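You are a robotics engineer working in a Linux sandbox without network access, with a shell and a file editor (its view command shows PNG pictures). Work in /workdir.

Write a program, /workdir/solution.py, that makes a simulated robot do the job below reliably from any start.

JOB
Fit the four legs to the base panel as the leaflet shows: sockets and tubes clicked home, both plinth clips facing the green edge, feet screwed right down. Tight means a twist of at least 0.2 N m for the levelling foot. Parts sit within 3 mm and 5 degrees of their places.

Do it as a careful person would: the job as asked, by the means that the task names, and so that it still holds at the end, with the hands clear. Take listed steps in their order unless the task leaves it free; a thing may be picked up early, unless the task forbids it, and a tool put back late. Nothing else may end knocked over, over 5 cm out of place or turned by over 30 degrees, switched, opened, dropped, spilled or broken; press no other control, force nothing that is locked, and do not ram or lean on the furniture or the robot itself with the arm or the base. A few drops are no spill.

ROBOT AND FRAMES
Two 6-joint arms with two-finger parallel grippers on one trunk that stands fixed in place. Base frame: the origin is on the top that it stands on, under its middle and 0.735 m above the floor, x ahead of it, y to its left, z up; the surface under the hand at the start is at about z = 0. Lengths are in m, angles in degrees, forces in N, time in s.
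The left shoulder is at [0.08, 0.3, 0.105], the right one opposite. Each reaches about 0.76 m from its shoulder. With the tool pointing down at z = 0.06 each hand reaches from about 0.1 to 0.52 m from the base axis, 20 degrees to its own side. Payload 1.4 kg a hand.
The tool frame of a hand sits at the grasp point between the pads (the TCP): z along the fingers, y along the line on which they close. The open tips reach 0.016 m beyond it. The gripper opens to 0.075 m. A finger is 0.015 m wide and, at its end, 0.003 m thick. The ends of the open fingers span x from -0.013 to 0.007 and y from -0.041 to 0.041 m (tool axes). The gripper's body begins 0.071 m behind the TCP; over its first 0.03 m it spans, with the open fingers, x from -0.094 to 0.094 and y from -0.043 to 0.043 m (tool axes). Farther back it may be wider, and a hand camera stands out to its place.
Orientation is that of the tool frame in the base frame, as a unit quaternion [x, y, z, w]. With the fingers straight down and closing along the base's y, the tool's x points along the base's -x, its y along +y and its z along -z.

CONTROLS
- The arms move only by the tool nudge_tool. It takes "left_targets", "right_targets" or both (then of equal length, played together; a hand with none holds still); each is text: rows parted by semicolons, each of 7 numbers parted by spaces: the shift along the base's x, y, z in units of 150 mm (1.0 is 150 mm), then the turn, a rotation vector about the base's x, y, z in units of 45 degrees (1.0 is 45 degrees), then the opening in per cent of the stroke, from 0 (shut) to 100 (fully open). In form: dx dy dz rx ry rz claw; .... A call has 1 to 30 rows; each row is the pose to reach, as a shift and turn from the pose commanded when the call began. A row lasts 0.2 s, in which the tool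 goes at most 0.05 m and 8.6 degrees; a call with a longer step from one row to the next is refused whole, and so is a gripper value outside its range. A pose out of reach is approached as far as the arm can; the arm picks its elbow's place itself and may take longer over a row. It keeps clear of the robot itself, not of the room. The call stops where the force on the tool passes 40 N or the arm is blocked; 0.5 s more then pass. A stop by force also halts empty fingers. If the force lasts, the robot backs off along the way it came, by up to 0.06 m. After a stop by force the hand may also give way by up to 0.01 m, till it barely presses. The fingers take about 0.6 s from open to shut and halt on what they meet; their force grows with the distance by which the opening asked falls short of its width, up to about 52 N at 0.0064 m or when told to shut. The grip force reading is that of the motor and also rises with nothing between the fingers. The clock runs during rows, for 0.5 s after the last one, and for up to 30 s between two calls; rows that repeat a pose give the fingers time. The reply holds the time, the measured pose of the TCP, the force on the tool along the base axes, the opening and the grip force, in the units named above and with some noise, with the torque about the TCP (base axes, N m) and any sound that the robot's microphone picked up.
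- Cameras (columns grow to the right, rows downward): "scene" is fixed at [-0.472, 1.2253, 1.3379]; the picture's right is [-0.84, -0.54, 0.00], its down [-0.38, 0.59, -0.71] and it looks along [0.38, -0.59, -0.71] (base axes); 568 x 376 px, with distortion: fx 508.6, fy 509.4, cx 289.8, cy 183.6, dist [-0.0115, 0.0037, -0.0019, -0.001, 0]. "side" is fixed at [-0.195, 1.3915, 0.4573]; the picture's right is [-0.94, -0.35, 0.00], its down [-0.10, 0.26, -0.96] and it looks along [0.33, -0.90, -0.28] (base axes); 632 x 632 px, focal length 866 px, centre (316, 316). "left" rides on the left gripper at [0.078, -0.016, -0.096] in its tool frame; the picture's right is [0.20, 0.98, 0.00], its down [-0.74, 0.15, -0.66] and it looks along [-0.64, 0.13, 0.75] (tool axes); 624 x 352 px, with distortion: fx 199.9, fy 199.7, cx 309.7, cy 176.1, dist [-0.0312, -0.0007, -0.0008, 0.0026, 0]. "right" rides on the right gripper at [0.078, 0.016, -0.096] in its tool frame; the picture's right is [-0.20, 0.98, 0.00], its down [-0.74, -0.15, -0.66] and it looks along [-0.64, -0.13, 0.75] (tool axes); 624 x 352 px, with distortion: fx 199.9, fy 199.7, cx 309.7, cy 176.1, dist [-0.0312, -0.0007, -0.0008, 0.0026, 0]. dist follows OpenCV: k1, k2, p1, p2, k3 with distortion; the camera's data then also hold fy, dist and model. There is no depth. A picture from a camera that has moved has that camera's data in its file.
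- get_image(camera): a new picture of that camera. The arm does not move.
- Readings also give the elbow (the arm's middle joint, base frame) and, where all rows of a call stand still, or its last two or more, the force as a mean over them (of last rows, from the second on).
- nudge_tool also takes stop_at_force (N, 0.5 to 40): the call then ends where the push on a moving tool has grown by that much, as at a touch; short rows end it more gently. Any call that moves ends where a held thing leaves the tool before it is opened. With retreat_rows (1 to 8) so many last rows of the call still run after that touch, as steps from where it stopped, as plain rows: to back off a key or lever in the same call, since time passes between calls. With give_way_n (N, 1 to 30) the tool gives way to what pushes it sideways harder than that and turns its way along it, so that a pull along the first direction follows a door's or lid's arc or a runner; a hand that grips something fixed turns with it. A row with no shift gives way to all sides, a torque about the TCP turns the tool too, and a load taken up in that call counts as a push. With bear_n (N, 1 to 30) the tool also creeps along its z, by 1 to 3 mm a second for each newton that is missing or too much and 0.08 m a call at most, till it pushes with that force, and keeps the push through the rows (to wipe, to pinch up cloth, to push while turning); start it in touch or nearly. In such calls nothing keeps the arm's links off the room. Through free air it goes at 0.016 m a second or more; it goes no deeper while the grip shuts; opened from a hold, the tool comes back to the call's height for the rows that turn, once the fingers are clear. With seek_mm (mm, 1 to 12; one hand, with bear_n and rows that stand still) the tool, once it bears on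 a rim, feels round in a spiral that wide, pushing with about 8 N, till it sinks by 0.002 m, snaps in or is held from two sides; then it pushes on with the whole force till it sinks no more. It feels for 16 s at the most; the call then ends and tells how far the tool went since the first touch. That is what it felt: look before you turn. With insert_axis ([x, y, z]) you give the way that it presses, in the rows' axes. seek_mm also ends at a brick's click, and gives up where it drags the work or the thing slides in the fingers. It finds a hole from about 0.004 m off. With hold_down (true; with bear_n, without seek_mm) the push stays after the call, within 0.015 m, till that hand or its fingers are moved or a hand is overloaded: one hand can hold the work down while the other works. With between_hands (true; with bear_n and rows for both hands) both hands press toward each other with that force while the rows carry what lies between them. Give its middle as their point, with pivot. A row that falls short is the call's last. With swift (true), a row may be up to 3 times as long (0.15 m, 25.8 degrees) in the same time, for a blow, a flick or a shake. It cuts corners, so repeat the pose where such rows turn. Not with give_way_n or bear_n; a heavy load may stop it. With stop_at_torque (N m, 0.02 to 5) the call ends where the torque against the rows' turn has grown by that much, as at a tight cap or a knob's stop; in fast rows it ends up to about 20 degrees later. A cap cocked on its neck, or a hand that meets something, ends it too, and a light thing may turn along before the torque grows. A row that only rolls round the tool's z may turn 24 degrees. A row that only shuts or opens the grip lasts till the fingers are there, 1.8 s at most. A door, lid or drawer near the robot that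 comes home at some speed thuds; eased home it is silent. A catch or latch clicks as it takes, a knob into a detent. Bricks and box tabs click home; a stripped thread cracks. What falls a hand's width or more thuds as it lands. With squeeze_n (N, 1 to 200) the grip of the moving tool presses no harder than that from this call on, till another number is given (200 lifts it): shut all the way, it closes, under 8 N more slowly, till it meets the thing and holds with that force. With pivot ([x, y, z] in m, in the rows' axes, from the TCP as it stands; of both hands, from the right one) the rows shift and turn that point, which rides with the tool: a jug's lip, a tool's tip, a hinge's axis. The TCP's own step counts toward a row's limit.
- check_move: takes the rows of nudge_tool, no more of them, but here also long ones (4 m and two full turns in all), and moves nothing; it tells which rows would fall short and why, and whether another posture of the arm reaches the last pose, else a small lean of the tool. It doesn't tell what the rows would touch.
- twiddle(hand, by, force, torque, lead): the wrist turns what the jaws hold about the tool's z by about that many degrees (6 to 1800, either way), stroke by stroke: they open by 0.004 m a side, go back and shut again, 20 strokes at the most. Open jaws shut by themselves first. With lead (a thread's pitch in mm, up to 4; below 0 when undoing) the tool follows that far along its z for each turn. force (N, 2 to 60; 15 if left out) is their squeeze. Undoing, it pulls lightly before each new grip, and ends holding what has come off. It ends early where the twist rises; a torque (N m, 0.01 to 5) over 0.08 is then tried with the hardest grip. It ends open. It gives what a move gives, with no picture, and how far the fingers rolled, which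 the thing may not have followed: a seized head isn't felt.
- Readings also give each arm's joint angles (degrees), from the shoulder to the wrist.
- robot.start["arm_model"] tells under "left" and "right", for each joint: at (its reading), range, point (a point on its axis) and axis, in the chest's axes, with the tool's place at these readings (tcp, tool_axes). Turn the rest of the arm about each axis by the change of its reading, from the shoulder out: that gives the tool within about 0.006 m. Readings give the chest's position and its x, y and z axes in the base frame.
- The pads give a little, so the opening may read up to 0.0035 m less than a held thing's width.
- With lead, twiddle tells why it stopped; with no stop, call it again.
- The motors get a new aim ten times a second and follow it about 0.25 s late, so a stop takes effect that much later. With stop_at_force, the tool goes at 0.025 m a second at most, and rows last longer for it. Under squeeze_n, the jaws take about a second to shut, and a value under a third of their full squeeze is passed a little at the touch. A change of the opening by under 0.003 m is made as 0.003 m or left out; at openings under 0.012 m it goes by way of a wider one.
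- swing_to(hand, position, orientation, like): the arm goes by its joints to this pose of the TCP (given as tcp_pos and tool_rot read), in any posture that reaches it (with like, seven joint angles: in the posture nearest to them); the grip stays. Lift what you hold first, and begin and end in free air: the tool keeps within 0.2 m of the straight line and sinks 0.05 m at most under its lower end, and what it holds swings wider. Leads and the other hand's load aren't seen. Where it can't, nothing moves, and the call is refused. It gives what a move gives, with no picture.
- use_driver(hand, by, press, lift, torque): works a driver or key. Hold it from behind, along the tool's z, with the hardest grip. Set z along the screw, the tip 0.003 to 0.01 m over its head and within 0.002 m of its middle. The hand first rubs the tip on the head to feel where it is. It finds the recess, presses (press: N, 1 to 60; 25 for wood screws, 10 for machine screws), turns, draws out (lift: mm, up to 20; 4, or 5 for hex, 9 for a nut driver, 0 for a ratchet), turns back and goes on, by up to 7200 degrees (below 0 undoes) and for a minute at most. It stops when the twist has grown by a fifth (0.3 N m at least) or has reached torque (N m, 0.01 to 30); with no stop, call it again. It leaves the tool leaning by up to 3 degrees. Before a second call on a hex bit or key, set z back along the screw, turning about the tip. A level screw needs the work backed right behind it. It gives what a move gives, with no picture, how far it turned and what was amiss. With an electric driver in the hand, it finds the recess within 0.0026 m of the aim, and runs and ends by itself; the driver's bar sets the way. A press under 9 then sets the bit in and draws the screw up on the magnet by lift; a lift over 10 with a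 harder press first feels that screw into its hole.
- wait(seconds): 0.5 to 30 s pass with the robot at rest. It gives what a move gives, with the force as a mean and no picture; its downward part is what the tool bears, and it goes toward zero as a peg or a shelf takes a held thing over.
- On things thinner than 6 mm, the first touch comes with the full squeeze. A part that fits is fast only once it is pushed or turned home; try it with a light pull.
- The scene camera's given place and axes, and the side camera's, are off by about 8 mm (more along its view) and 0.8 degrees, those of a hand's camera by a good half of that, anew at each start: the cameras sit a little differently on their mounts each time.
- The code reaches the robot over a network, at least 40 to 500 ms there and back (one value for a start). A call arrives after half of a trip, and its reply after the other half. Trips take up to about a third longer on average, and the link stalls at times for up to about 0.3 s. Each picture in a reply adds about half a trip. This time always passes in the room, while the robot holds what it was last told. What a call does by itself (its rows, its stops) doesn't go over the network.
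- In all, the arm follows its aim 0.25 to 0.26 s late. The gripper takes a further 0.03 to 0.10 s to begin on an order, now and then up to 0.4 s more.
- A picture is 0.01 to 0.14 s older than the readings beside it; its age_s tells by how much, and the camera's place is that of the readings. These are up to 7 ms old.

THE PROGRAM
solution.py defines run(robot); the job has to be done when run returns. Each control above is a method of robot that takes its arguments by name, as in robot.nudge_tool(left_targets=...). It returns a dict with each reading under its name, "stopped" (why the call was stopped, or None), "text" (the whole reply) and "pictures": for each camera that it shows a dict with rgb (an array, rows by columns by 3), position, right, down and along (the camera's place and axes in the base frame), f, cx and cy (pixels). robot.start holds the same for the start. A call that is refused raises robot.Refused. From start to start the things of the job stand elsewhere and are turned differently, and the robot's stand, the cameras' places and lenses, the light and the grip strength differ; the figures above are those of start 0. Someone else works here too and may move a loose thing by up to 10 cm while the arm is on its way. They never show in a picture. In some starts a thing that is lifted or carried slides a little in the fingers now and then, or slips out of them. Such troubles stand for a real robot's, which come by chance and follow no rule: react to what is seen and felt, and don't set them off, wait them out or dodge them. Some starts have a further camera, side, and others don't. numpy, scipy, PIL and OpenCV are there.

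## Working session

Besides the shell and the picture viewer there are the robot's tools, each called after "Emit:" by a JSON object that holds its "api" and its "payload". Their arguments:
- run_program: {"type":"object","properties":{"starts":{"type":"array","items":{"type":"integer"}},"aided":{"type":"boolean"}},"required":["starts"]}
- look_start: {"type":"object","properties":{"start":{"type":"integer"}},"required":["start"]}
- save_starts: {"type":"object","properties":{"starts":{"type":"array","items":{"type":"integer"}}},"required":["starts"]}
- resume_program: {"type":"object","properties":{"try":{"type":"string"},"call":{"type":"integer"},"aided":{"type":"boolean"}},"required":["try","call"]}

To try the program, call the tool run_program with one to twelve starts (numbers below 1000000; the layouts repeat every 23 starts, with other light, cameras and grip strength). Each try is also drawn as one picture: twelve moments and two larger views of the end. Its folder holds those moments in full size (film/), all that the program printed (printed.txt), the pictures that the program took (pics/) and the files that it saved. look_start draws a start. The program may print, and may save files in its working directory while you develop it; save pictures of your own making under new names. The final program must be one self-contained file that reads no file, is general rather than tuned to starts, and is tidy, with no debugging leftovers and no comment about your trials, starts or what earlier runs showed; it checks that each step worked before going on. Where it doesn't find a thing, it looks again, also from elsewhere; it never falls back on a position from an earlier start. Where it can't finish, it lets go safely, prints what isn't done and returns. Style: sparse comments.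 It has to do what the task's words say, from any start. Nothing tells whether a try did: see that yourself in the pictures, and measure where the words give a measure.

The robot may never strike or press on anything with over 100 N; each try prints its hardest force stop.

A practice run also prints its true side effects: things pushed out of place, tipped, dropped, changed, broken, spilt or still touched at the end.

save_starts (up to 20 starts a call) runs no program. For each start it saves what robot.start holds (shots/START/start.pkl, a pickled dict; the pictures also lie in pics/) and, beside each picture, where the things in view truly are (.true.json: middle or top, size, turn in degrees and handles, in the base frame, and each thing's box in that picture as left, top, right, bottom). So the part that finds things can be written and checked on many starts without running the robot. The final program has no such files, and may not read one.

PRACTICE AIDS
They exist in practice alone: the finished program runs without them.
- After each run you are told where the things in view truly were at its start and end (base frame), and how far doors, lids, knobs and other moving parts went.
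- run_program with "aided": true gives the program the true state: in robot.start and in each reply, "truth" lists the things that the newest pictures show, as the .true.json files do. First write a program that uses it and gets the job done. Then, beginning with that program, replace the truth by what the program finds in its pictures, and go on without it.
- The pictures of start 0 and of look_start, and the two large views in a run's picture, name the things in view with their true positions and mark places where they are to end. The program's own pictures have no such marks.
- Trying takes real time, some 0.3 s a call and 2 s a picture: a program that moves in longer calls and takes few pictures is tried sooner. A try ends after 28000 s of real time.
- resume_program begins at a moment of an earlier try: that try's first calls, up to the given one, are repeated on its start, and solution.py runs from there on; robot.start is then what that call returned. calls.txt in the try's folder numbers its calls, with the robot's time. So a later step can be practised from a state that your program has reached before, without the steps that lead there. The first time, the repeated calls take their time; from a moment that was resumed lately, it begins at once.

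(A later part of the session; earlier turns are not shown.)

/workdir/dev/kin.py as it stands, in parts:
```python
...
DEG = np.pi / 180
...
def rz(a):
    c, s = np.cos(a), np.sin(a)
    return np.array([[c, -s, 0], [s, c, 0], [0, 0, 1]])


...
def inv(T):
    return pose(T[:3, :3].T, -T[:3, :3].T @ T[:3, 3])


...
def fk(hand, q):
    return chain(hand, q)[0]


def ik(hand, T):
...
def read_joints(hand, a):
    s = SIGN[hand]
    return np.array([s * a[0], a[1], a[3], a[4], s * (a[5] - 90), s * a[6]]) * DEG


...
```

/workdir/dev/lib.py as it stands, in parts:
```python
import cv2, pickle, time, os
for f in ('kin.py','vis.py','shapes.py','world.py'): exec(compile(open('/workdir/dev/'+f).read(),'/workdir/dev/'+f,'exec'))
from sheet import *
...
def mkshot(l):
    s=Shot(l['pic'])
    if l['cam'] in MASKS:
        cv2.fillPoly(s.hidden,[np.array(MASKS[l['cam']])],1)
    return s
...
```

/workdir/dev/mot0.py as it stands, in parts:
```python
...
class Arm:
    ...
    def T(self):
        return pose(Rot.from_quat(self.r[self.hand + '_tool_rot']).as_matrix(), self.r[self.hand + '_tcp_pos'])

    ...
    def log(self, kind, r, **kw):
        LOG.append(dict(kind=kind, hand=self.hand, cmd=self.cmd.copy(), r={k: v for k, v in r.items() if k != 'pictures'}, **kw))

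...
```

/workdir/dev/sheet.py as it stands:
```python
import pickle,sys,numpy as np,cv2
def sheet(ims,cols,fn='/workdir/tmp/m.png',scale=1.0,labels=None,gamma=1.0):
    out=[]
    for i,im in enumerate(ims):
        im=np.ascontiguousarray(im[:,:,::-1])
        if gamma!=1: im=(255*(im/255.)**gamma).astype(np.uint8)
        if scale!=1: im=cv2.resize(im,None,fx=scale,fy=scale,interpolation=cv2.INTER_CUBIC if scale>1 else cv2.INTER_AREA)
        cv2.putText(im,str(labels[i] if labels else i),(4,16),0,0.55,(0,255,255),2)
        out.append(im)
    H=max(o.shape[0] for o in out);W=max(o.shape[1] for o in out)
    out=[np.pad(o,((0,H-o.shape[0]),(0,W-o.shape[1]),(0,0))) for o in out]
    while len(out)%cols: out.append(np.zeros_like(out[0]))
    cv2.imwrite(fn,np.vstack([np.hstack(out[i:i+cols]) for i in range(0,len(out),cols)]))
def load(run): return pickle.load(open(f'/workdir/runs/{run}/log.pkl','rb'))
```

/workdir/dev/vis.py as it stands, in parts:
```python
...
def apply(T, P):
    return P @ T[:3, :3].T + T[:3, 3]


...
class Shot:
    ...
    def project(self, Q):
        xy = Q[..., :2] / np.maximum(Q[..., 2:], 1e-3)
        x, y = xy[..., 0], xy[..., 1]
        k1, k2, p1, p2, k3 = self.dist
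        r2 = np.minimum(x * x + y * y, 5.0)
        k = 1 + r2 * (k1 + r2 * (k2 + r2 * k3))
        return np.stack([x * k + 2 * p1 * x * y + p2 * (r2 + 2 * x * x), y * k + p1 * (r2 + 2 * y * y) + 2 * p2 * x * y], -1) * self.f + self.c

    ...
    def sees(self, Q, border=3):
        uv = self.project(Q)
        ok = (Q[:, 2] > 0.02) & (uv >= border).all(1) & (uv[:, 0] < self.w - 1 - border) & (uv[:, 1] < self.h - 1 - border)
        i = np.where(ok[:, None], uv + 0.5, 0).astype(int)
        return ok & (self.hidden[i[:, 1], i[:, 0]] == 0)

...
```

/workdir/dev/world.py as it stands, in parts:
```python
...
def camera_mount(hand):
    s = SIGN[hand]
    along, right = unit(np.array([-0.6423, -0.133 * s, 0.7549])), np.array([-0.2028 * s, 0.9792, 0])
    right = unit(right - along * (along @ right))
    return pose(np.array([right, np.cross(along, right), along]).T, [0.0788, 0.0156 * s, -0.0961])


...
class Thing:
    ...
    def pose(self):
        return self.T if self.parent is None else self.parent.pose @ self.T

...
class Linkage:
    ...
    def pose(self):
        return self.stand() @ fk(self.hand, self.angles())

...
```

Emit:
{"api": "run_program", "payload": {"starts": [0,1,2,3,4,5,6,7,8,9,10,11], "aided": true}}

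```text
start 0: the program ran to its end; ended at 77 s after 56 calls; force stops 0; side effects: none; picture: runs/008_start0/film.png
truly, at the start (base frame, m): plinth clip middle [0.351, 0.487, 0.009], turned -33.0 degrees; plinth clip middle [0.627, -0.196, 0.009], turned 88.0 degrees; leg socket middle [0.166, 0.35, 0.022], turned 145.0 degrees; leg tube middle [0.216, 0.5, 0.054], turned -90.0 degrees; levelling foot middle [0.465, 0.459, 0.021], turned -166.0 degrees; leg socket middle [0.297, -0.042, 0.028], turned -81.0 degrees; leg tube middle [0.158, -0.148, 0.017], turned -139.0 degrees; levelling foot middle [0.428, -0.16, 0.021], turned 67.0 degrees; leg socket middle [0.312, 0.351, 0.028], turned -87.0 degrees; leg tube middle [0.281, 0.477, 0.017], turned -89.0 degrees; levelling foot middle [0.307, 0.617, 0.021], turned 45.0 degrees; leg socket middle [0.388, -0.028, 0.028], turned -81.0 degrees; leg tube middle [0.342, -0.229, 0.017], turned 179.0 degrees; levelling foot middle [0.15, -0.044, 0.021], turned 121.0 degrees; face plate middle [0.44, -0.375, 0.022], turned -90.0 degrees; plate rest middle [0.36, -0.375, 0.009], turned -90.0 degrees
truly, at the end (base frame, m): plinth clip middle [0.351, 0.487, 0.009], turned -33.0 degrees; plinth clip middle [0.627, -0.196, 0.009], turned 88.0 degrees; leg socket middle [0.166, 0.35, 0.022], turned 145.0 degrees; leg tube middle [0.216, 0.5, 0.054], turned -90.0 degrees; levelling foot middle [0.465, 0.459, 0.021], turned -166.0 degrees; leg socket middle [0.297, -0.042, 0.028], turned -81.0 degrees; leg tube middle [0.158, -0.148, 0.017], turned -139.0 degrees; levelling foot middle [0.428, -0.16, 0.021], turned 67.0 degrees; leg socket middle [0.312, 0.351, 0.028], turned -87.0 degrees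; leg tube middle [0.281, 0.477, 0.017], turned -89.0 degrees; levelling foot middle [0.307, 0.617, 0.021], turned 45.0 degrees; leg socket middle [0.388, -0.028, 0.028], turned -81.0 degrees; leg tube middle [0.342, -0.229, 0.017], turned 179.0 degrees; levelling foot middle [0.15, -0.044, 0.021], turned 121.0 degrees; grid yoke middle [0.235, -0.375, 0.022], turned -90.0 degrees; grid yoke middle [0.313, -0.375, 0.022], turned -90.0 degrees

start 1: the program ran to its end; ended at 79 s after 56 calls; force stops 0; side effects: none; picture: runs/008_start1/film.png
truly, at the start (base frame, m): plinth clip middle [0.394, 0.508, 0.009], turned 115.0 degrees; plinth clip middle [0.574, -0.153, 0.009], turned 131.0 degrees; leg socket middle [0.153, 0.336, 0.022], turned -83.0 degrees; leg tube middle [0.151, 0.47, 0.017], turned -66.0 degrees; levelling foot middle [0.481, 0.347, 0.021], turned -159.0 degrees; leg socket middle [0.086, 0.061, 0.022], turned 82.0 degrees; leg tube middle [0.168, -0.192, 0.017], turned -10.0 degrees; levelling foot middle [0.407, -0.252, 0.021], turned -100.0 degrees; leg socket middle [0.391, 0.391, 0.028], turned -90.0 degrees; leg tube middle [0.302, 0.499, 0.017], turned -66.0 degrees; levelling foot middle [0.619, 0.436, 0.021], turned 129.0 degrees; leg socket middle [0.282, -0.132, 0.022], turned 89.0 degrees; leg tube middle [0.395, -0.138, 0.017], turned -151.0 degrees; levelling foot middle [0.568, -0.238, 0.021], turned -97.0 degrees; face plate middle [0.44, -0.375, 0.022], turned -90.0 degrees; plate rest middle [0.36, -0.375, 0.009], turned -90.0 degrees
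truly, at the end (base frame, m): plinth clip middle [0.394, 0.508, 0.009], turned 115.0 degrees; plinth clip middle [0.574, -0.153, 0.009], turned 131.0 degrees; leg socket middle [0.153, 0.336, 0.022], turned -83.0 degrees; leg tube middle [0.151, 0.47, 0.017], turned -66.0 degrees; levelling foot middle [0.481, 0.347, 0.021], turned -159.0 degrees; leg socket middle [0.086, 0.061, 0.022], turned 82.0 degrees; leg tube middle [0.168, -0.192, 0.017], turned -10.0 degrees; levelling foot middle [0.407, -0.252, 0.021], turned -100.0 degrees; leg socket middle [0.391, 0.391, 0.028], turned -90.0 degrees; leg tube middle [0.302, 0.499, 0.017], turned -66.0 degrees; levelling foot middle [0.619, 0.436, 0.021], turned 129.0 degrees; leg socket middle [0.282, -0.132, 0.022], turned 89.0 degrees; leg tube middle [0.395, -0.138, 0.017], turned -151.0 degrees; levelling foot middle [0.568, -0.238, 0.021], turned -97.0 degrees; grid yoke middle [0.235, -0.375, 0.022], turned -90.0 degrees; grid yoke middle [0.313, -0.375, 0.022], turned -90.0 degrees

start 2: the program ran to its end; ended at 94 s after 56 calls; force stops 0; side effects: none; picture: runs/008_start2/film.png
truly, at the start (base frame, m): plinth clip middle [0.411, 0.32, 0.009], turned 180.0 degrees; plinth clip middle [0.451, -0.159, 0.009], turned -134.0 degrees; leg socket middle [0.101, 0.655, 0.022], turned -150.0 degrees; leg tube middle [0.247, 0.506, 0.017], turned -81.0 degrees; levelling foot middle [0.417, 0.542, 0.021], turned -34.0 degrees; leg socket middle [0.227, -0.071, 0.028], turned -99.0 degrees; leg tube middle [0.084, -0.113, 0.017], turned 32.0 degrees; levelling foot middle [0.492, -0.282, 0.021], turned 171.0 degrees; leg socket middle [0.344, 0.352, 0.022], turned -75.0 degrees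; leg tube middle [0.329, 0.525, 0.017], turned -46.0 degrees; levelling foot middle [0.537, 0.547, 0.021], turned 10.0 degrees; leg socket middle [0.377, -0.078, 0.022], turned 95.0 degrees; leg tube middle [0.173, -0.238, 0.017], turned 44.0 degrees; levelling foot middle [0.334, -0.218, 0.021], turned 31.0 degrees; face plate middle [0.39, -0.425, 0.022], turned -90.0 degrees; socket block middle [0.242, 0.307, 0.009], turned -84.0 degrees
truly, at the end (base frame, m): plinth clip middle [0.411, 0.32, 0.009], turned 180.0 degrees; plinth clip middle [0.451, -0.159, 0.009], turned -134.0 degrees; leg socket middle [0.101, 0.655, 0.022], turned -150.0 degrees; leg tube middle [0.247, 0.506, 0.017], turned -81.0 degrees; levelling foot middle [0.417, 0.542, 0.021], turned -34.0 degrees; leg socket middle [0.227, -0.071, 0.028], turned -99.0 degrees; leg tube middle [0.084, -0.113, 0.017], turned 32.0 degrees; levelling foot middle [0.492, -0.282, 0.021], turned 171.0 degrees; leg socket middle [0.344, 0.352, 0.022], turned -75.0 degrees; leg tube middle [0.329, 0.525, 0.017], turned -46.0 degrees; levelling foot middle [0.537, 0.547, 0.021], turned 10.0 degrees; leg socket middle [0.377, -0.078, 0.022], turned 95.0 degrees; leg tube middle [0.173, -0.238, 0.017], turned 44.0 degrees; levelling foot middle [0.334, -0.218, 0.021], turned 31.0 degrees; grid yoke middle [0.185, -0.425, 0.022], turned -90.0 degrees; grid yoke middle [0.263, -0.425, 0.022], turned -90.0 degrees

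start 3: the program ran to its end; ended at 96 s after 56 calls; force stops 0; side effects: none; picture: runs/008_start3/film.png
truly, at the start (base frame, m): plinth clip middle [0.389, 0.453, 0.009], turned -23.0 degrees; plinth clip middle [0.529, -0.314, 0.009], turned 160.0 degrees; leg socket middle [0.141, 0.195, 0.022], turned 0.0 degrees; leg tube middle [0.218, 0.447, 0.017], turned -133.0 degrees; levelling foot middle [0.556, 0.361, 0.021], turned -87.0 degrees; leg socket middle [0.128, -0.126, 0.022], turned -27.0 degrees; leg tube middle [0.23, -0.34, 0.017], turned -93.0 degrees; levelling foot middle [0.459, -0.194, 0.021], turned 78.0 degrees; leg socket middle [0.412, 0.276, 0.028], turned -94.0 degrees; leg tube middle [0.352, 0.367, 0.017], turned 3.0 degrees; levelling foot middle [0.665, 0.381, 0.021], turned 33.0 degrees; leg socket middle [0.334, -0.21, 0.022], turned -101.0 degrees; leg tube middle [0.418, -0.301, 0.017], turned -92.0 degrees; levelling foot middle [0.542, -0.217, 0.021], turned 96.0 degrees; square cream tile middle [0.249, 0.654, 0.009], turned 0.0 degrees; long green tile middle [0.14, 0.654, 0.009], turned 0.0 degrees
truly, at the end (base frame, m): plinth clip middle [0.389, 0.453, 0.009], turned -23.0 degrees; plinth clip middle [0.529, -0.314, 0.009], turned 160.0 degrees; leg socket middle [0.141, 0.195, 0.022], turned 0.0 degrees; leg tube middle [0.218, 0.447, 0.017], turned -133.0 degrees; levelling foot middle [0.556, 0.361, 0.021], turned -87.0 degrees; leg socket middle [0.128, -0.126, 0.022], turned -27.0 degrees; leg tube middle [0.23, -0.34, 0.017], turned -93.0 degrees; levelling foot middle [0.459, -0.194, 0.021], turned 78.0 degrees; leg socket middle [0.412, 0.276, 0.028], turned -94.0 degrees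; leg tube middle [0.352, 0.367, 0.017], turned 3.0 degrees; levelling foot middle [0.665, 0.381, 0.021], turned 33.0 degrees; leg socket middle [0.334, -0.21, 0.022], turned -101.0 degrees; leg tube middle [0.418, -0.301, 0.017], turned -92.0 degrees; levelling foot middle [0.542, -0.217, 0.021], turned 96.0 degrees; grid yoke middle [0.235, -0.475, 0.022], turned -90.0 degrees; grid yoke middle [0.313, -0.475, 0.022], turned -90.0 degrees

start 4: the program ran to its end; ended at 81 s after 56 calls; force stops 0; side effects: none; picture: runs/008_start4/film.png
truly, at the start (base frame, m): plinth clip middle [0.602, 0.44, 0.009], turned 82.0 degrees; plinth clip middle [0.458, -0.167, 0.009], turned 20.0 degrees; leg socket middle [0.227, 0.351, 0.022], turned -28.0 degrees; leg tube middle [0.244, 0.535, 0.017], turned -169.0 degrees; levelling foot middle [0.579, 0.569, 0.021], turned 139.0 degrees; leg socket middle [0.104, 0.011, 0.022], turned 102.0 degrees; leg tube middle [0.19, -0.174, 0.017], turned 129.0 degrees; levelling foot middle [0.449, -0.06, 0.021], turned -143.0 degrees; leg socket middle [0.376, 0.373, 0.028], turned -82.0 degrees; leg tube middle [0.371, 0.444, 0.017], turned 180.0 degrees; levelling foot middle [0.39, 0.54, 0.021], turned -23.0 degrees; leg socket middle [0.346, -0.107, 0.022], turned 19.0 degrees; leg tube middle [0.355, -0.224, 0.017], turned 118.0 degrees; levelling foot middle [0.569, -0.12, 0.021], turned -31.0 degrees; face plate middle [0.44, -0.375, 0.022], turned -90.0 degrees; plate rest middle [0.36, -0.375, 0.009], turned -90.0 degrees
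truly, at the end (base frame, m): plinth clip middle [0.602, 0.44, 0.009], turned 82.0 degrees; plinth clip middle [0.458, -0.167, 0.009], turned 20.0 degrees; leg socket middle [0.227, 0.351, 0.022], turned -28.0 degrees; leg tube middle [0.244, 0.535, 0.017], turned -169.0 degrees; levelling foot middle [0.579, 0.569, 0.021], turned 139.0 degrees; leg socket middle [0.104, 0.011, 0.022], turned 102.0 degrees; leg tube middle [0.19, -0.174, 0.017], turned 129.0 degrees; levelling foot middle [0.449, -0.06, 0.021], turned -143.0 degrees; leg socket middle [0.376, 0.373, 0.028], turned -82.0 degrees; leg tube middle [0.371, 0.444, 0.017], turned 180.0 degrees; levelling foot middle [0.39, 0.54, 0.021], turned -23.0 degrees; leg socket middle [0.346, -0.107, 0.022], turned 19.0 degrees; leg tube middle [0.355, -0.224, 0.017], turned 118.0 degrees; levelling foot middle [0.569, -0.12, 0.021], turned -31.0 degrees; grid yoke middle [0.235, -0.375, 0.022], turned -90.0 degrees; grid yoke middle [0.313, -0.375, 0.022], turned -90.0 degrees

start 5: the program ran to its end; ended at 89 s after 56 calls; force stops 0; side effects: none; picture: runs/008_start5/film.png
truly, at the start (base frame, m): plinth clip middle [0.444, 0.475, 0.009], turned 90.0 degrees; plinth clip middle [0.569, -0.129, 0.009], turned -6.0 degrees; leg socket middle [0.175, 0.428, 0.022], turned -154.0 degrees; leg tube middle [0.303, 0.468, 0.017], turned -30.0 degrees; levelling foot middle [0.511, 0.61, 0.021], turned 72.0 degrees; leg socket middle [0.192, -0.043, 0.028], turned -94.0 degrees; leg tube middle [0.245, -0.13, 0.017], turned -42.0 degrees; levelling foot middle [0.116, -0.149, 0.021], turned -15.0 degrees; leg socket middle [0.441, 0.373, 0.022], turned 116.0 degrees; leg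 tube middle [0.364, 0.595, 0.017], turned -58.0 degrees; levelling foot middle [0.235, 0.568, 0.021], turned 2.0 degrees; leg socket middle [0.284, -0.049, 0.028], turned -94.0 degrees; leg tube middle [0.413, -0.188, 0.017], turned 157.0 degrees; levelling foot middle [0.43, -0.083, 0.021], turned 147.0 degrees; face plate middle [0.44, -0.375, 0.022], turned -90.0 degrees; plate rest middle [0.36, -0.375, 0.009], turned -90.0 degrees
truly, at the end (base frame, m): plinth clip middle [0.444, 0.475, 0.009], turned 90.0 degrees; plinth clip middle [0.569, -0.129, 0.009], turned -6.0 degrees; leg socket middle [0.175, 0.428, 0.022], turned -154.0 degrees; leg tube middle [0.303, 0.468, 0.017], turned -30.0 degrees; levelling foot middle [0.511, 0.61, 0.021], turned 72.0 degrees; leg socket middle [0.192, -0.043, 0.028], turned -94.0 degrees; leg tube middle [0.245, -0.13, 0.017], turned -42.0 degrees; levelling foot middle [0.116, -0.149, 0.021], turned -15.0 degrees; leg socket middle [0.441, 0.373, 0.022], turned 116.0 degrees; leg tube middle [0.364, 0.595, 0.017], turned -58.0 degrees; levelling foot middle [0.235, 0.568, 0.021], turned 2.0 degrees; leg socket middle [0.284, -0.049, 0.028], turned -94.0 degrees; leg tube middle [0.413, -0.188, 0.017], turned 157.0 degrees; levelling foot middle [0.43, -0.083, 0.021], turned 147.0 degrees; grid yoke middle [0.235, -0.375, 0.022], turned -90.0 degrees; grid yoke middle [0.313, -0.375, 0.022], turned -90.0 degrees

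start 6: the program ran to its end; ended at 94 s after 56 calls; force stops 0; side effects: none; picture: runs/008_start6/film.png
truly, at the start (base frame, m): plinth clip middle [0.476, 0.587, 0.009], turned 143.0 degrees; plinth clip middle [0.544, -0.154, 0.009], turned -67.0 degrees; leg socket middle [0.152, 0.328, 0.022], turned -82.0 degrees; leg tube middle [0.168, 0.534, 0.017], turned 82.0 degrees; levelling foot middle [0.449, 0.41, 0.021], turned 113.0 degrees; leg socket middle [0.154, -0.06, 0.022], turned 81.0 degrees; leg tube middle [0.246, -0.2, 0.017], turned 13.0 degrees; levelling foot middle [0.455, -0.066, 0.021], turned 68.0 degrees; leg socket middle [0.349, 0.377, 0.028], turned -91.0 degrees; leg tube middle [0.295, 0.565, 0.017], turned 139.0 degrees; levelling foot middle [0.595, 0.516, 0.021], turned 168.0 degrees; leg socket middle [0.317, -0.04, 0.028], turned -83.0 degrees; leg tube middle [0.361, -0.173, 0.017], turned 129.0 degrees; levelling foot middle [0.453, -0.245, 0.021], turned 177.0 degrees; face plate middle [0.44, -0.375, 0.022], turned -90.0 degrees; plate rest middle [0.36, -0.375, 0.009], turned -90.0 degrees
truly, at the end (base frame, m): plinth clip middle [0.476, 0.587, 0.009], turned 143.0 degrees; plinth clip middle [0.544, -0.154, 0.009], turned -67.0 degrees; leg socket middle [0.152, 0.328, 0.022], turned -82.0 degrees; leg tube middle [0.168, 0.534, 0.017], turned 82.0 degrees; levelling foot middle [0.449, 0.41, 0.021], turned 113.0 degrees; leg socket middle [0.154, -0.06, 0.022], turned 81.0 degrees; leg tube middle [0.246, -0.2, 0.017], turned 13.0 degrees; levelling foot middle [0.455, -0.066, 0.021], turned 68.0 degrees; leg socket middle [0.349, 0.377, 0.028], turned -91.0 degrees; leg tube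 middle [0.295, 0.565, 0.017], turned 139.0 degrees; levelling foot middle [0.595, 0.516, 0.021], turned 168.0 degrees; leg socket middle [0.317, -0.04, 0.028], turned -83.0 degrees; leg tube middle [0.361, -0.173, 0.017], turned 129.0 degrees; levelling foot middle [0.453, -0.245, 0.021], turned 177.0 degrees; grid yoke middle [0.235, -0.375, 0.022], turned -90.0 degrees; grid yoke middle [0.313, -0.375, 0.022], turned -90.0 degrees

start 7: the program ran to its end; ended at 89 s after 56 calls; force stops 0; side effects: none; picture: runs/008_start7/film.png
truly, at the start (base frame, m): plinth clip middle [0.444, 0.449, 0.009], turned -167.0 degrees; plinth clip middle [0.533, -0.313, 0.009], turned 99.0 degrees; leg socket middle [0.24, 0.253, 0.028], turned -83.0 degrees; leg tube middle [0.213, 0.376, 0.054], turned -62.0 degrees; levelling foot middle [0.415, 0.251, 0.021], turned -91.0 degrees; leg socket middle [0.183, -0.137, 0.022], turned -102.0 degrees; leg tube middle [0.284, -0.341, 0.017], turned 143.0 degrees; levelling foot middle [0.512, -0.155, 0.021], turned -135.0 degrees; leg socket middle [0.331, 0.264, 0.028], turned -83.0 degrees; leg tube middle [0.331, 0.461, 0.017], turned 150.0 degrees; levelling foot middle [0.131, 0.391, 0.021], turned 49.0 degrees; leg socket middle [0.334, -0.145, 0.028], turned -84.0 degrees; leg tube middle [0.26, -0.244, 0.017], turned -15.0 degrees; levelling foot middle [0.422, -0.207, 0.021], turned -84.0 degrees; socket block middle [0.285, 0.258, 0.009], turned -83.0 degrees; socket block middle [0.289, -0.149, 0.009], turned -84.0 degrees
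truly, at the end (base frame, m): plinth clip middle [0.444, 0.449, 0.009], turned -167.0 degrees; plinth clip middle [0.533, -0.313, 0.009], turned 99.0 degrees; leg socket middle [0.24, 0.253, 0.028], turned -83.0 degrees; leg tube middle [0.213, 0.376, 0.054], turned -62.0 degrees; levelling foot middle [0.415, 0.251, 0.021], turned -91.0 degrees; leg socket middle [0.183, -0.137, 0.022], turned -102.0 degrees; leg tube middle [0.284, -0.341, 0.017], turned 143.0 degrees; levelling foot middle [0.512, -0.155, 0.021], turned -135.0 degrees; leg socket middle [0.331, 0.264, 0.028], turned -83.0 degrees; leg tube middle [0.331, 0.461, 0.017], turned 150.0 degrees; levelling foot middle [0.131, 0.391, 0.021], turned 49.0 degrees; leg socket middle [0.334, -0.145, 0.028], turned -84.0 degrees; leg tube middle [0.26, -0.244, 0.017], turned -15.0 degrees; levelling foot middle [0.422, -0.207, 0.021], turned -84.0 degrees; grid yoke middle [0.235, -0.475, 0.022], turned -90.0 degrees; grid yoke middle [0.313, -0.475, 0.022], turned -90.0 degrees

start 8: the program ran to its end; ended at 83 s after 56 calls; force stops 0; side effects: none; picture: runs/008_start8/film.png
truly, at the start (base frame, m): plinth clip middle [0.507, 0.518, 0.009], turned -117.0 degrees; plinth clip middle [0.579, -0.142, 0.009], turned 76.0 degrees; leg socket middle [0.125, 0.391, 0.022], turned 81.0 degrees; leg tube middle [0.177, 0.568, 0.017], turned 103.0 degrees; levelling foot middle [0.46, 0.397, 0.021], turned 152.0 degrees; leg socket middle [0.205, -0.062, 0.028], turned -80.0 degrees; leg tube middle [0.234, -0.181, 0.054], turned -103.0 degrees; levelling foot middle [0.478, -0.246, 0.021], turned 71.0 degrees; leg socket middle [0.263, 0.356, 0.028], turned -104.0 degrees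; leg tube middle [0.365, 0.459, 0.017], turned -90.0 degrees; levelling foot middle [0.413, 0.596, 0.021], turned -5.0 degrees; leg socket middle [0.295, -0.047, 0.028], turned -80.0 degrees; leg tube middle [0.379, -0.194, 0.017], turned -121.0 degrees; levelling foot middle [0.435, -0.054, 0.021], turned 131.0 degrees; face plate middle [0.44, -0.375, 0.022], turned -90.0 degrees; plate rest middle [0.36, -0.375, 0.009], turned -90.0 degrees
truly, at the end (base frame, m): plinth clip middle [0.507, 0.518, 0.009], turned -117.0 degrees; plinth clip middle [0.579, -0.142, 0.009], turned 76.0 degrees; leg socket middle [0.125, 0.391, 0.022], turned 81.0 degrees; leg tube middle [0.177, 0.568, 0.017], turned 103.0 degrees; levelling foot middle [0.46, 0.397, 0.021], turned 152.0 degrees; leg socket middle [0.205, -0.062, 0.028], turned -80.0 degrees; leg tube middle [0.234, -0.181, 0.054], turned -103.0 degrees; levelling foot middle [0.478, -0.246, 0.021], turned 71.0 degrees; leg socket middle [0.263, 0.356, 0.028], turned -104.0 degrees; leg tube middle [0.365, 0.459, 0.017], turned -90.0 degrees; levelling foot middle [0.413, 0.596, 0.021], turned -5.0 degrees; leg socket middle [0.295, -0.047, 0.028], turned -80.0 degrees; leg tube middle [0.379, -0.194, 0.017], turned -121.0 degrees; levelling foot middle [0.435, -0.054, 0.021], turned 131.0 degrees; grid yoke middle [0.235, -0.375, 0.022], turned -90.0 degrees; socket block middle [0.218, 0.367, 0.009], turned -104.0 degrees

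start 9: the program ran to its end; ended at 96 s after 56 calls; force stops 0; side effects: none; picture: runs/008_start9/film.png
truly, at the start (base frame, m): plinth clip middle [0.365, 0.484, 0.009], turned 57.0 degrees; plinth clip middle [0.57, -0.322, 0.009], turned -165.0 degrees; leg socket middle [0.16, 0.07, 0.022], turned 24.0 degrees; leg tube middle [0.247, 0.384, 0.017], turned 3.0 degrees; levelling foot middle [0.469, 0.263, 0.021], turned -75.0 degrees; leg socket middle [0.323, -0.226, 0.022], turned -131.0 degrees; leg tube middle [0.143, -0.174, 0.017], turned -28.0 degrees; levelling foot middle [0.157, -0.064, 0.021], turned 171.0 degrees; leg socket middle [0.374, 0.265, 0.028], turned -93.0 degrees; leg tube middle [0.426, 0.391, 0.017], turned 29.0 degrees; levelling foot middle [0.622, 0.397, 0.021], turned -149.0 degrees; leg socket middle [0.414, -0.169, 0.028], turned -93.0 degrees; leg tube middle [0.408, -0.293, 0.017], turned 1.0 degrees; levelling foot middle [0.222, -0.344, 0.021], turned -11.0 degrees; socket block middle [0.328, 0.268, 0.009], turned -93.0 degrees; socket block middle [0.368, -0.166, 0.009], turned -93.0 degrees
truly, at the end (base frame, m): plinth clip middle [0.365, 0.484, 0.009], turned 57.0 degrees; plinth clip middle [0.57, -0.322, 0.009], turned -165.0 degrees; leg socket middle [0.16, 0.07, 0.022], turned 24.0 degrees; leg tube middle [0.247, 0.384, 0.017], turned 3.0 degrees; levelling foot middle [0.469, 0.263, 0.021], turned -75.0 degrees; leg socket middle [0.323, -0.226, 0.022], turned -131.0 degrees; leg tube middle [0.143, -0.174, 0.017], turned -28.0 degrees; levelling foot middle [0.157, -0.064, 0.021], turned 171.0 degrees; leg socket middle [0.374, 0.265, 0.028], turned -93.0 degrees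; leg tube middle [0.426, 0.391, 0.017], turned 29.0 degrees; levelling foot middle [0.622, 0.397, 0.021], turned -149.0 degrees; leg socket middle [0.414, -0.169, 0.028], turned -93.0 degrees; leg tube middle [0.408, -0.293, 0.017], turned 1.0 degrees; levelling foot middle [0.222, -0.344, 0.021], turned -11.0 degrees; grid yoke middle [0.235, -0.475, 0.022], turned -90.0 degrees; grid yoke middle [0.313, -0.475, 0.022], turned -90.0 degrees

start 10: the program ran to its end; ended at 90 s after 56 calls; force stops 0; side effects: none; picture: runs/008_start10/film.png
truly, at the start (base frame, m): plinth clip middle [0.416, 0.396, 0.009], turned -113.0 degrees; plinth clip middle [0.533, -0.158, 0.009], turned -71.0 degrees; leg socket middle [0.136, 0.39, 0.022], turned 161.0 degrees; leg tube middle [0.168, 0.544, 0.017], turned 117.0 degrees; levelling foot middle [0.589, 0.509, 0.021], turned -45.0 degrees; leg socket middle [0.113, 0.034, 0.022], turned 33.0 degrees; leg tube middle [0.19, -0.126, 0.017], turned -64.0 degrees; levelling foot middle [0.624, -0.2, 0.021], turned 62.0 degrees; leg socket middle [0.284, 0.372, 0.028], turned -92.0 degrees; leg tube middle [0.396, 0.515, 0.017], turned -76.0 degrees; levelling foot middle [0.277, 0.547, 0.021], turned 158.0 degrees; leg socket middle [0.419, -0.057, 0.028], turned -108.0 degrees; leg tube middle [0.319, -0.167, 0.017], turned -137.0 degrees; levelling foot middle [0.416, -0.226, 0.021], turned 63.0 degrees; face plate middle [0.44, -0.375, 0.022], turned -90.0 degrees; plate rest middle [0.36, -0.375, 0.009], turned -90.0 degrees
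truly, at the end (base frame, m): plinth clip middle [0.416, 0.396, 0.009], turned -113.0 degrees; plinth clip middle [0.533, -0.158, 0.009], turned -71.0 degrees; leg socket middle [0.136, 0.39, 0.022], turned 161.0 degrees; leg tube middle [0.168, 0.544, 0.017], turned 117.0 degrees; levelling foot middle [0.589, 0.509, 0.021], turned -45.0 degrees; leg socket middle [0.113, 0.034, 0.022], turned 33.0 degrees; leg tube middle [0.19, -0.126, 0.017], turned -64.0 degrees; levelling foot middle [0.624, -0.2, 0.021], turned 62.0 degrees; leg socket middle [0.284, 0.372, 0.028], turned -92.0 degrees; leg tube middle [0.396, 0.515, 0.017], turned -76.0 degrees; levelling foot middle [0.277, 0.547, 0.021], turned 158.0 degrees; leg socket middle [0.419, -0.057, 0.028], turned -108.0 degrees; leg tube middle [0.319, -0.167, 0.017], turned -137.0 degrees; levelling foot middle [0.416, -0.226, 0.021], turned 63.0 degrees; grid yoke middle [0.235, -0.375, 0.022], turned -90.0 degrees; socket block middle [0.238, 0.373, 0.009], turned -92.0 degrees

start 11: the program ran to its end; ended at 81 s after 56 calls; force stops 0; side effects: none; picture: runs/008_start11/film.png
truly, at the start (base frame, m): plinth clip middle [0.504, 0.463, 0.009], turned 147.0 degrees; plinth clip middle [0.517, -0.127, 0.009], turned 5.0 degrees; leg socket middle [0.18, 0.354, 0.022], turned 94.0 degrees; leg tube middle [0.251, 0.541, 0.017], turned 49.0 degrees; levelling foot middle [0.592, 0.573, 0.021], turned -6.0 degrees; leg socket middle [0.158, -0.006, 0.022], turned -135.0 degrees; leg tube middle [0.144, -0.114, 0.017], turned 27.0 degrees; levelling foot middle [0.607, -0.15, 0.021], turned -48.0 degrees; leg socket middle [0.315, 0.449, 0.022], turned 128.0 degrees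; leg tube middle [0.368, 0.558, 0.017], turned 19.0 degrees; levelling foot middle [0.168, 0.474, 0.021], turned 97.0 degrees; leg socket middle [0.382, -0.034, 0.028], turned -94.0 degrees; leg tube middle [0.29, -0.161, 0.017], turned -158.0 degrees; levelling foot middle [0.433, -0.173, 0.021], turned 51.0 degrees; face plate middle [0.44, -0.375, 0.022], turned -90.0 degrees; plate rest middle [0.36, -0.375, 0.009], turned -90.0 degrees
truly, at the end (base frame, m): plinth clip middle [0.504, 0.463, 0.009], turned 147.0 degrees; plinth clip middle [0.517, -0.127, 0.009], turned 5.0 degrees; leg socket middle [0.18, 0.354, 0.022], turned 94.0 degrees; leg tube middle [0.251, 0.541, 0.017], turned 49.0 degrees; levelling foot middle [0.592, 0.573, 0.021], turned -6.0 degrees; leg socket middle [0.158, -0.006, 0.022], turned -135.0 degrees; leg tube middle [0.144, -0.114, 0.017], turned 27.0 degrees; levelling foot middle [0.607, -0.15, 0.021], turned -48.0 degrees; leg socket middle [0.315, 0.449, 0.022], turned 128.0 degrees; leg tube middle [0.368, 0.558, 0.017], turned 19.0 degrees; levelling foot middle [0.168, 0.474, 0.021], turned 97.0 degrees; leg socket middle [0.382, -0.034, 0.028], turned -94.0 degrees; leg tube middle [0.29, -0.161, 0.017], turned -158.0 degrees; levelling foot middle [0.433, -0.173, 0.021], turned 51.0 degrees; grid yoke middle [0.235, -0.375, 0.022], turned -90.0 degrees; grid yoke middle [0.313, -0.375, 0.022], turned -90.0 degrees
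```

```bash
cd /workdir/dev && export OMP_NUM_THREADS=1 OPENBLAS_NUM_THREADS=1 && python3 -c "
from sheet import *
L=load('008_start4')
P=[l for l in L if l['kind']=='pic']
sheet([l['pic']['rgb'] for l in P],4,scale=0.75)
" && echo ok
```

```text
ok
```

View /workdir/tmp/m.png

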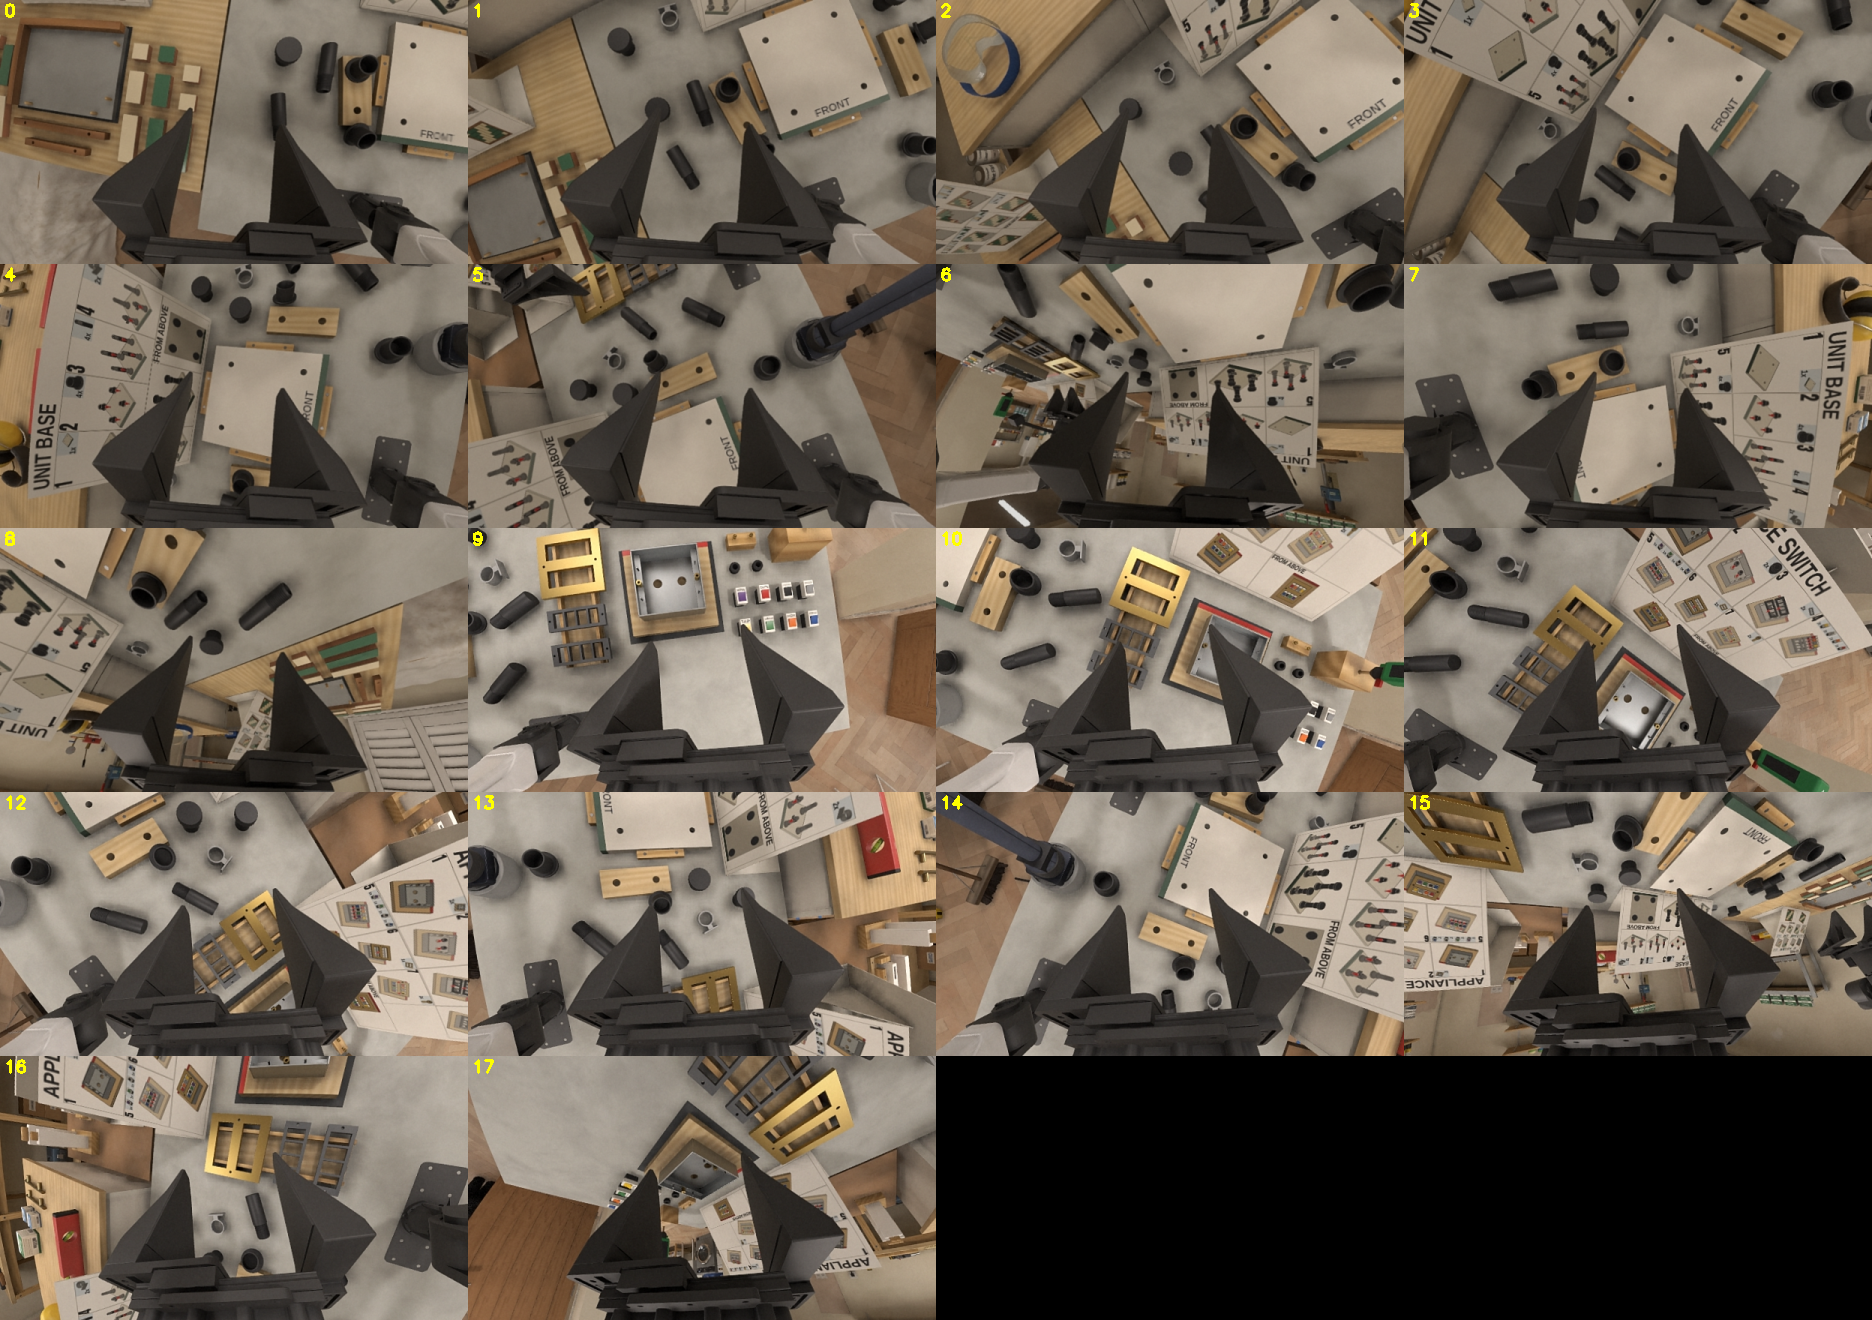

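```bash
cd /workdir/dev && export OMP_NUM_THREADS=1 OPENBLAS_NUM_THREADS=1 && cat > find.py <<'E'


CELL = 0.005
GRID = np.stack(np.meshgrid(np.arange(-0.05, 0.8, CELL), np.arange(-0.65, 0.8, CELL), indexing='ij'), -1)
PANEL_TOP = 0.018


def top_view(shot, camera, image, z, grid=GRID):
    """The image laid on the level plane at height z, and where it is valid."""
    Q = apply(inv(camera), np.dstack([grid, np.full(grid.shape[:2], z)]))
    valid = shot.sees(Q.reshape(-1, 3)).reshape(Q.shape[:2])
    return cv2.remap(image, shot.project(Q).astype(np.float32), None, cv2.INTER_LINEAR), valid


def panel_guess(shot, camera):
    """A score and a rough pose for the best white square with a green edge."""
    rgb, valid = top_view(shot, camera, shot.rgb, PANEL_TOP)
    if valid.sum() < 2000:
        return 0.0, None
    tone = np.log(rgb + 8.0)
    tone -= np.median(tone[valid], 0)
    white = cv2.erode(np.clip(tone.min(2) / 0.2, -1, 1).astype(np.float32), np.ones((2, 2))) * valid
    green = np.clip((tone[..., 1] - tone[..., 0] - 0.1) / 0.15, 0, 1).astype(np.float32) * valid
    green = cv2.dilate(green, np.ones((5, 5)))
    cells = np.stack(np.meshgrid(*[np.arange(-48, 49) * CELL] * 2, indexing='ij'), -1)
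    best = 0.0, None
    for yaw in np.arange(0, 360, 6) * DEG:
        u, v = np.moveaxis(cells @ rz(yaw)[:2, :2], 2, 0)
        size = np.maximum(np.abs(u), np.abs(v))
        inside, around, edge = size < 0.12, (size > 0.14) & (size < 0.17), (np.abs(u + 0.133) < 0.004) & (np.abs(v) < 0.13)
        score = (cv2.filter2D(white, -1, inside / inside.sum() - 0.6 * around / around.sum(), borderType=cv2.BORDER_CONSTANT) +
                 cv2.filter2D(green, -1, edge / edge.sum() - 2.0 * inside / inside.sum(), borderType=cv2.BORDER_CONSTANT))
        at = np.unravel_index(score.argmax(), score.shape)
        if score[at] > best[0]:
            best = score[at], pose(rz(yaw), [*GRID[at], PANEL_TOP])
    return best
E
sed -i "s/'shapes.py','world.py')/'shapes.py','world.py','find.py')/" lib.py
cat >> lib.py <<'E'
PY={3:.065,7:.065,9:.065,13:.065,17:.065,18:.065,22:.065,14:-.035}
def panel_y(run): return PY.get(int(run.split('start')[1])%23,.165)
def reading(l):
    h=l['hand'];r=l['r'];q=read_joints(h,r[h+'_joint angles'])
    return q,np.tanh((ik(h,l['cmd'])-q)/(0.1*DEG))
E
cat > t1.py <<'E'
from lib import *
for n in range(12):
    run='008_start%d'%n;L=load(run);s=''
    t0=time.time()
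    for l in L:
        if l['kind']!='pic':continue
        q,_=reading(l);sc,T=panel_guess(mkshot(l),fk(l['hand'],q)@camera_mount(l['hand']))
        ok=T is not None and np.hypot(T[0,3]-.365,T[1,3]-panel_y(run))<.07 and T[0,0]>.95
        s+=' %.1f%s'%(sc,'+' if ok else ' ')
    print(n,s,'%.1f'%(time.time()-t0))
E
python3 t1.py
```

```text
0  1.8+ 1.5+ 1.7+ 1.7+ 1.2+ 0.6  1.2+ 0.6+ 0.6  0.5  1.1+ 0.5  0.7+ 1.2+ 1.6+ 2.0+ 0.6  0.8  6.0
1  1.7+ 1.5+ 1.5+ 1.6+ 1.4+ 0.6+ 1.0+ 0.6+ 0.6  0.4  1.4+ 0.5  1.0+ 1.2+ 1.7+ 1.9+ 0.5  0.8  5.9
2  1.7+ 1.8+ 1.7+ 2.0  1.7  0.8  1.0+ 0.4  0.6  0.4  1.5  0.4  1.5  1.7+ 2.0+ 2.1+ 0.7  0.5  5.8
3  1.3+ 1.7+ 1.3+ 1.9+ 1.7+ 1.2+ 1.7+ 0.5  0.6  0.5  1.5+ 0.5  1.6+ 2.0+ 1.8+ 2.0+ 0.5  0.7  5.7
4  1.9+ 1.8+ 1.8+ 1.9+ 1.4+ 0.6  1.2+ 0.6+ 0.6  0.4  0.7+ 0.5  0.7+ 1.1+ 2.0+ 2.2+ 0.6  0.5  5.6
5  2.1+ 1.9+ 1.8+ 1.8+ 1.3+ 0.6+ 1.3+ 0.6+ 0.8  0.3  1.2+ 0.7  0.7+ 1.0+ 1.9+ 2.0+ 0.7  0.5  5.8
6  1.6+ 1.5+ 1.5+ 1.6+ 1.3+ 0.6+ 1.3+ 0.6+ 0.5  0.4  1.1+ 0.6  0.8+ 1.3+ 1.9+ 2.2+ 0.7  0.6  5.8
7  1.6  1.7+ 1.2+ 1.9+ 1.6+ 1.3+ 1.6+ 0.3  0.7  0.6  1.3+ 0.4  1.4+ 1.5+ 1.6+ 1.8+ 0.4  0.7  6.0
8  1.4  1.3+ 1.4+ 1.5+ 1.3+ 0.8  1.2+ 0.5  0.4  0.4  1.1+ 0.6  0.7+ 1.1+ 2.0+ 2.0+ 0.6  0.7  6.0
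9  1.4  1.5  1.3+ 1.9+ 1.8+ 1.3+ 1.7+ 0.4  0.6  0.5+ 1.6+ 0.6  1.4+ 1.8+ 1.9+ 1.9+ 0.5  0.6  6.2
10  1.7+ 1.5+ 1.6+ 1.7+ 1.4+ 0.6+ 1.1+ 0.6  0.4  0.4  0.9+ 0.5  0.6  1.0+ 1.7+ 1.9+ 0.6  0.8  6.0
11  1.8+ 1.7+ 1.6+ 1.6+ 1.3+ 0.6+ 1.0+ 0.5  0.7  0.4  1.3+ 0.4  0.8+ 1.1+ 1.6+ 1.8+ 0.6  0.7  6.1
```

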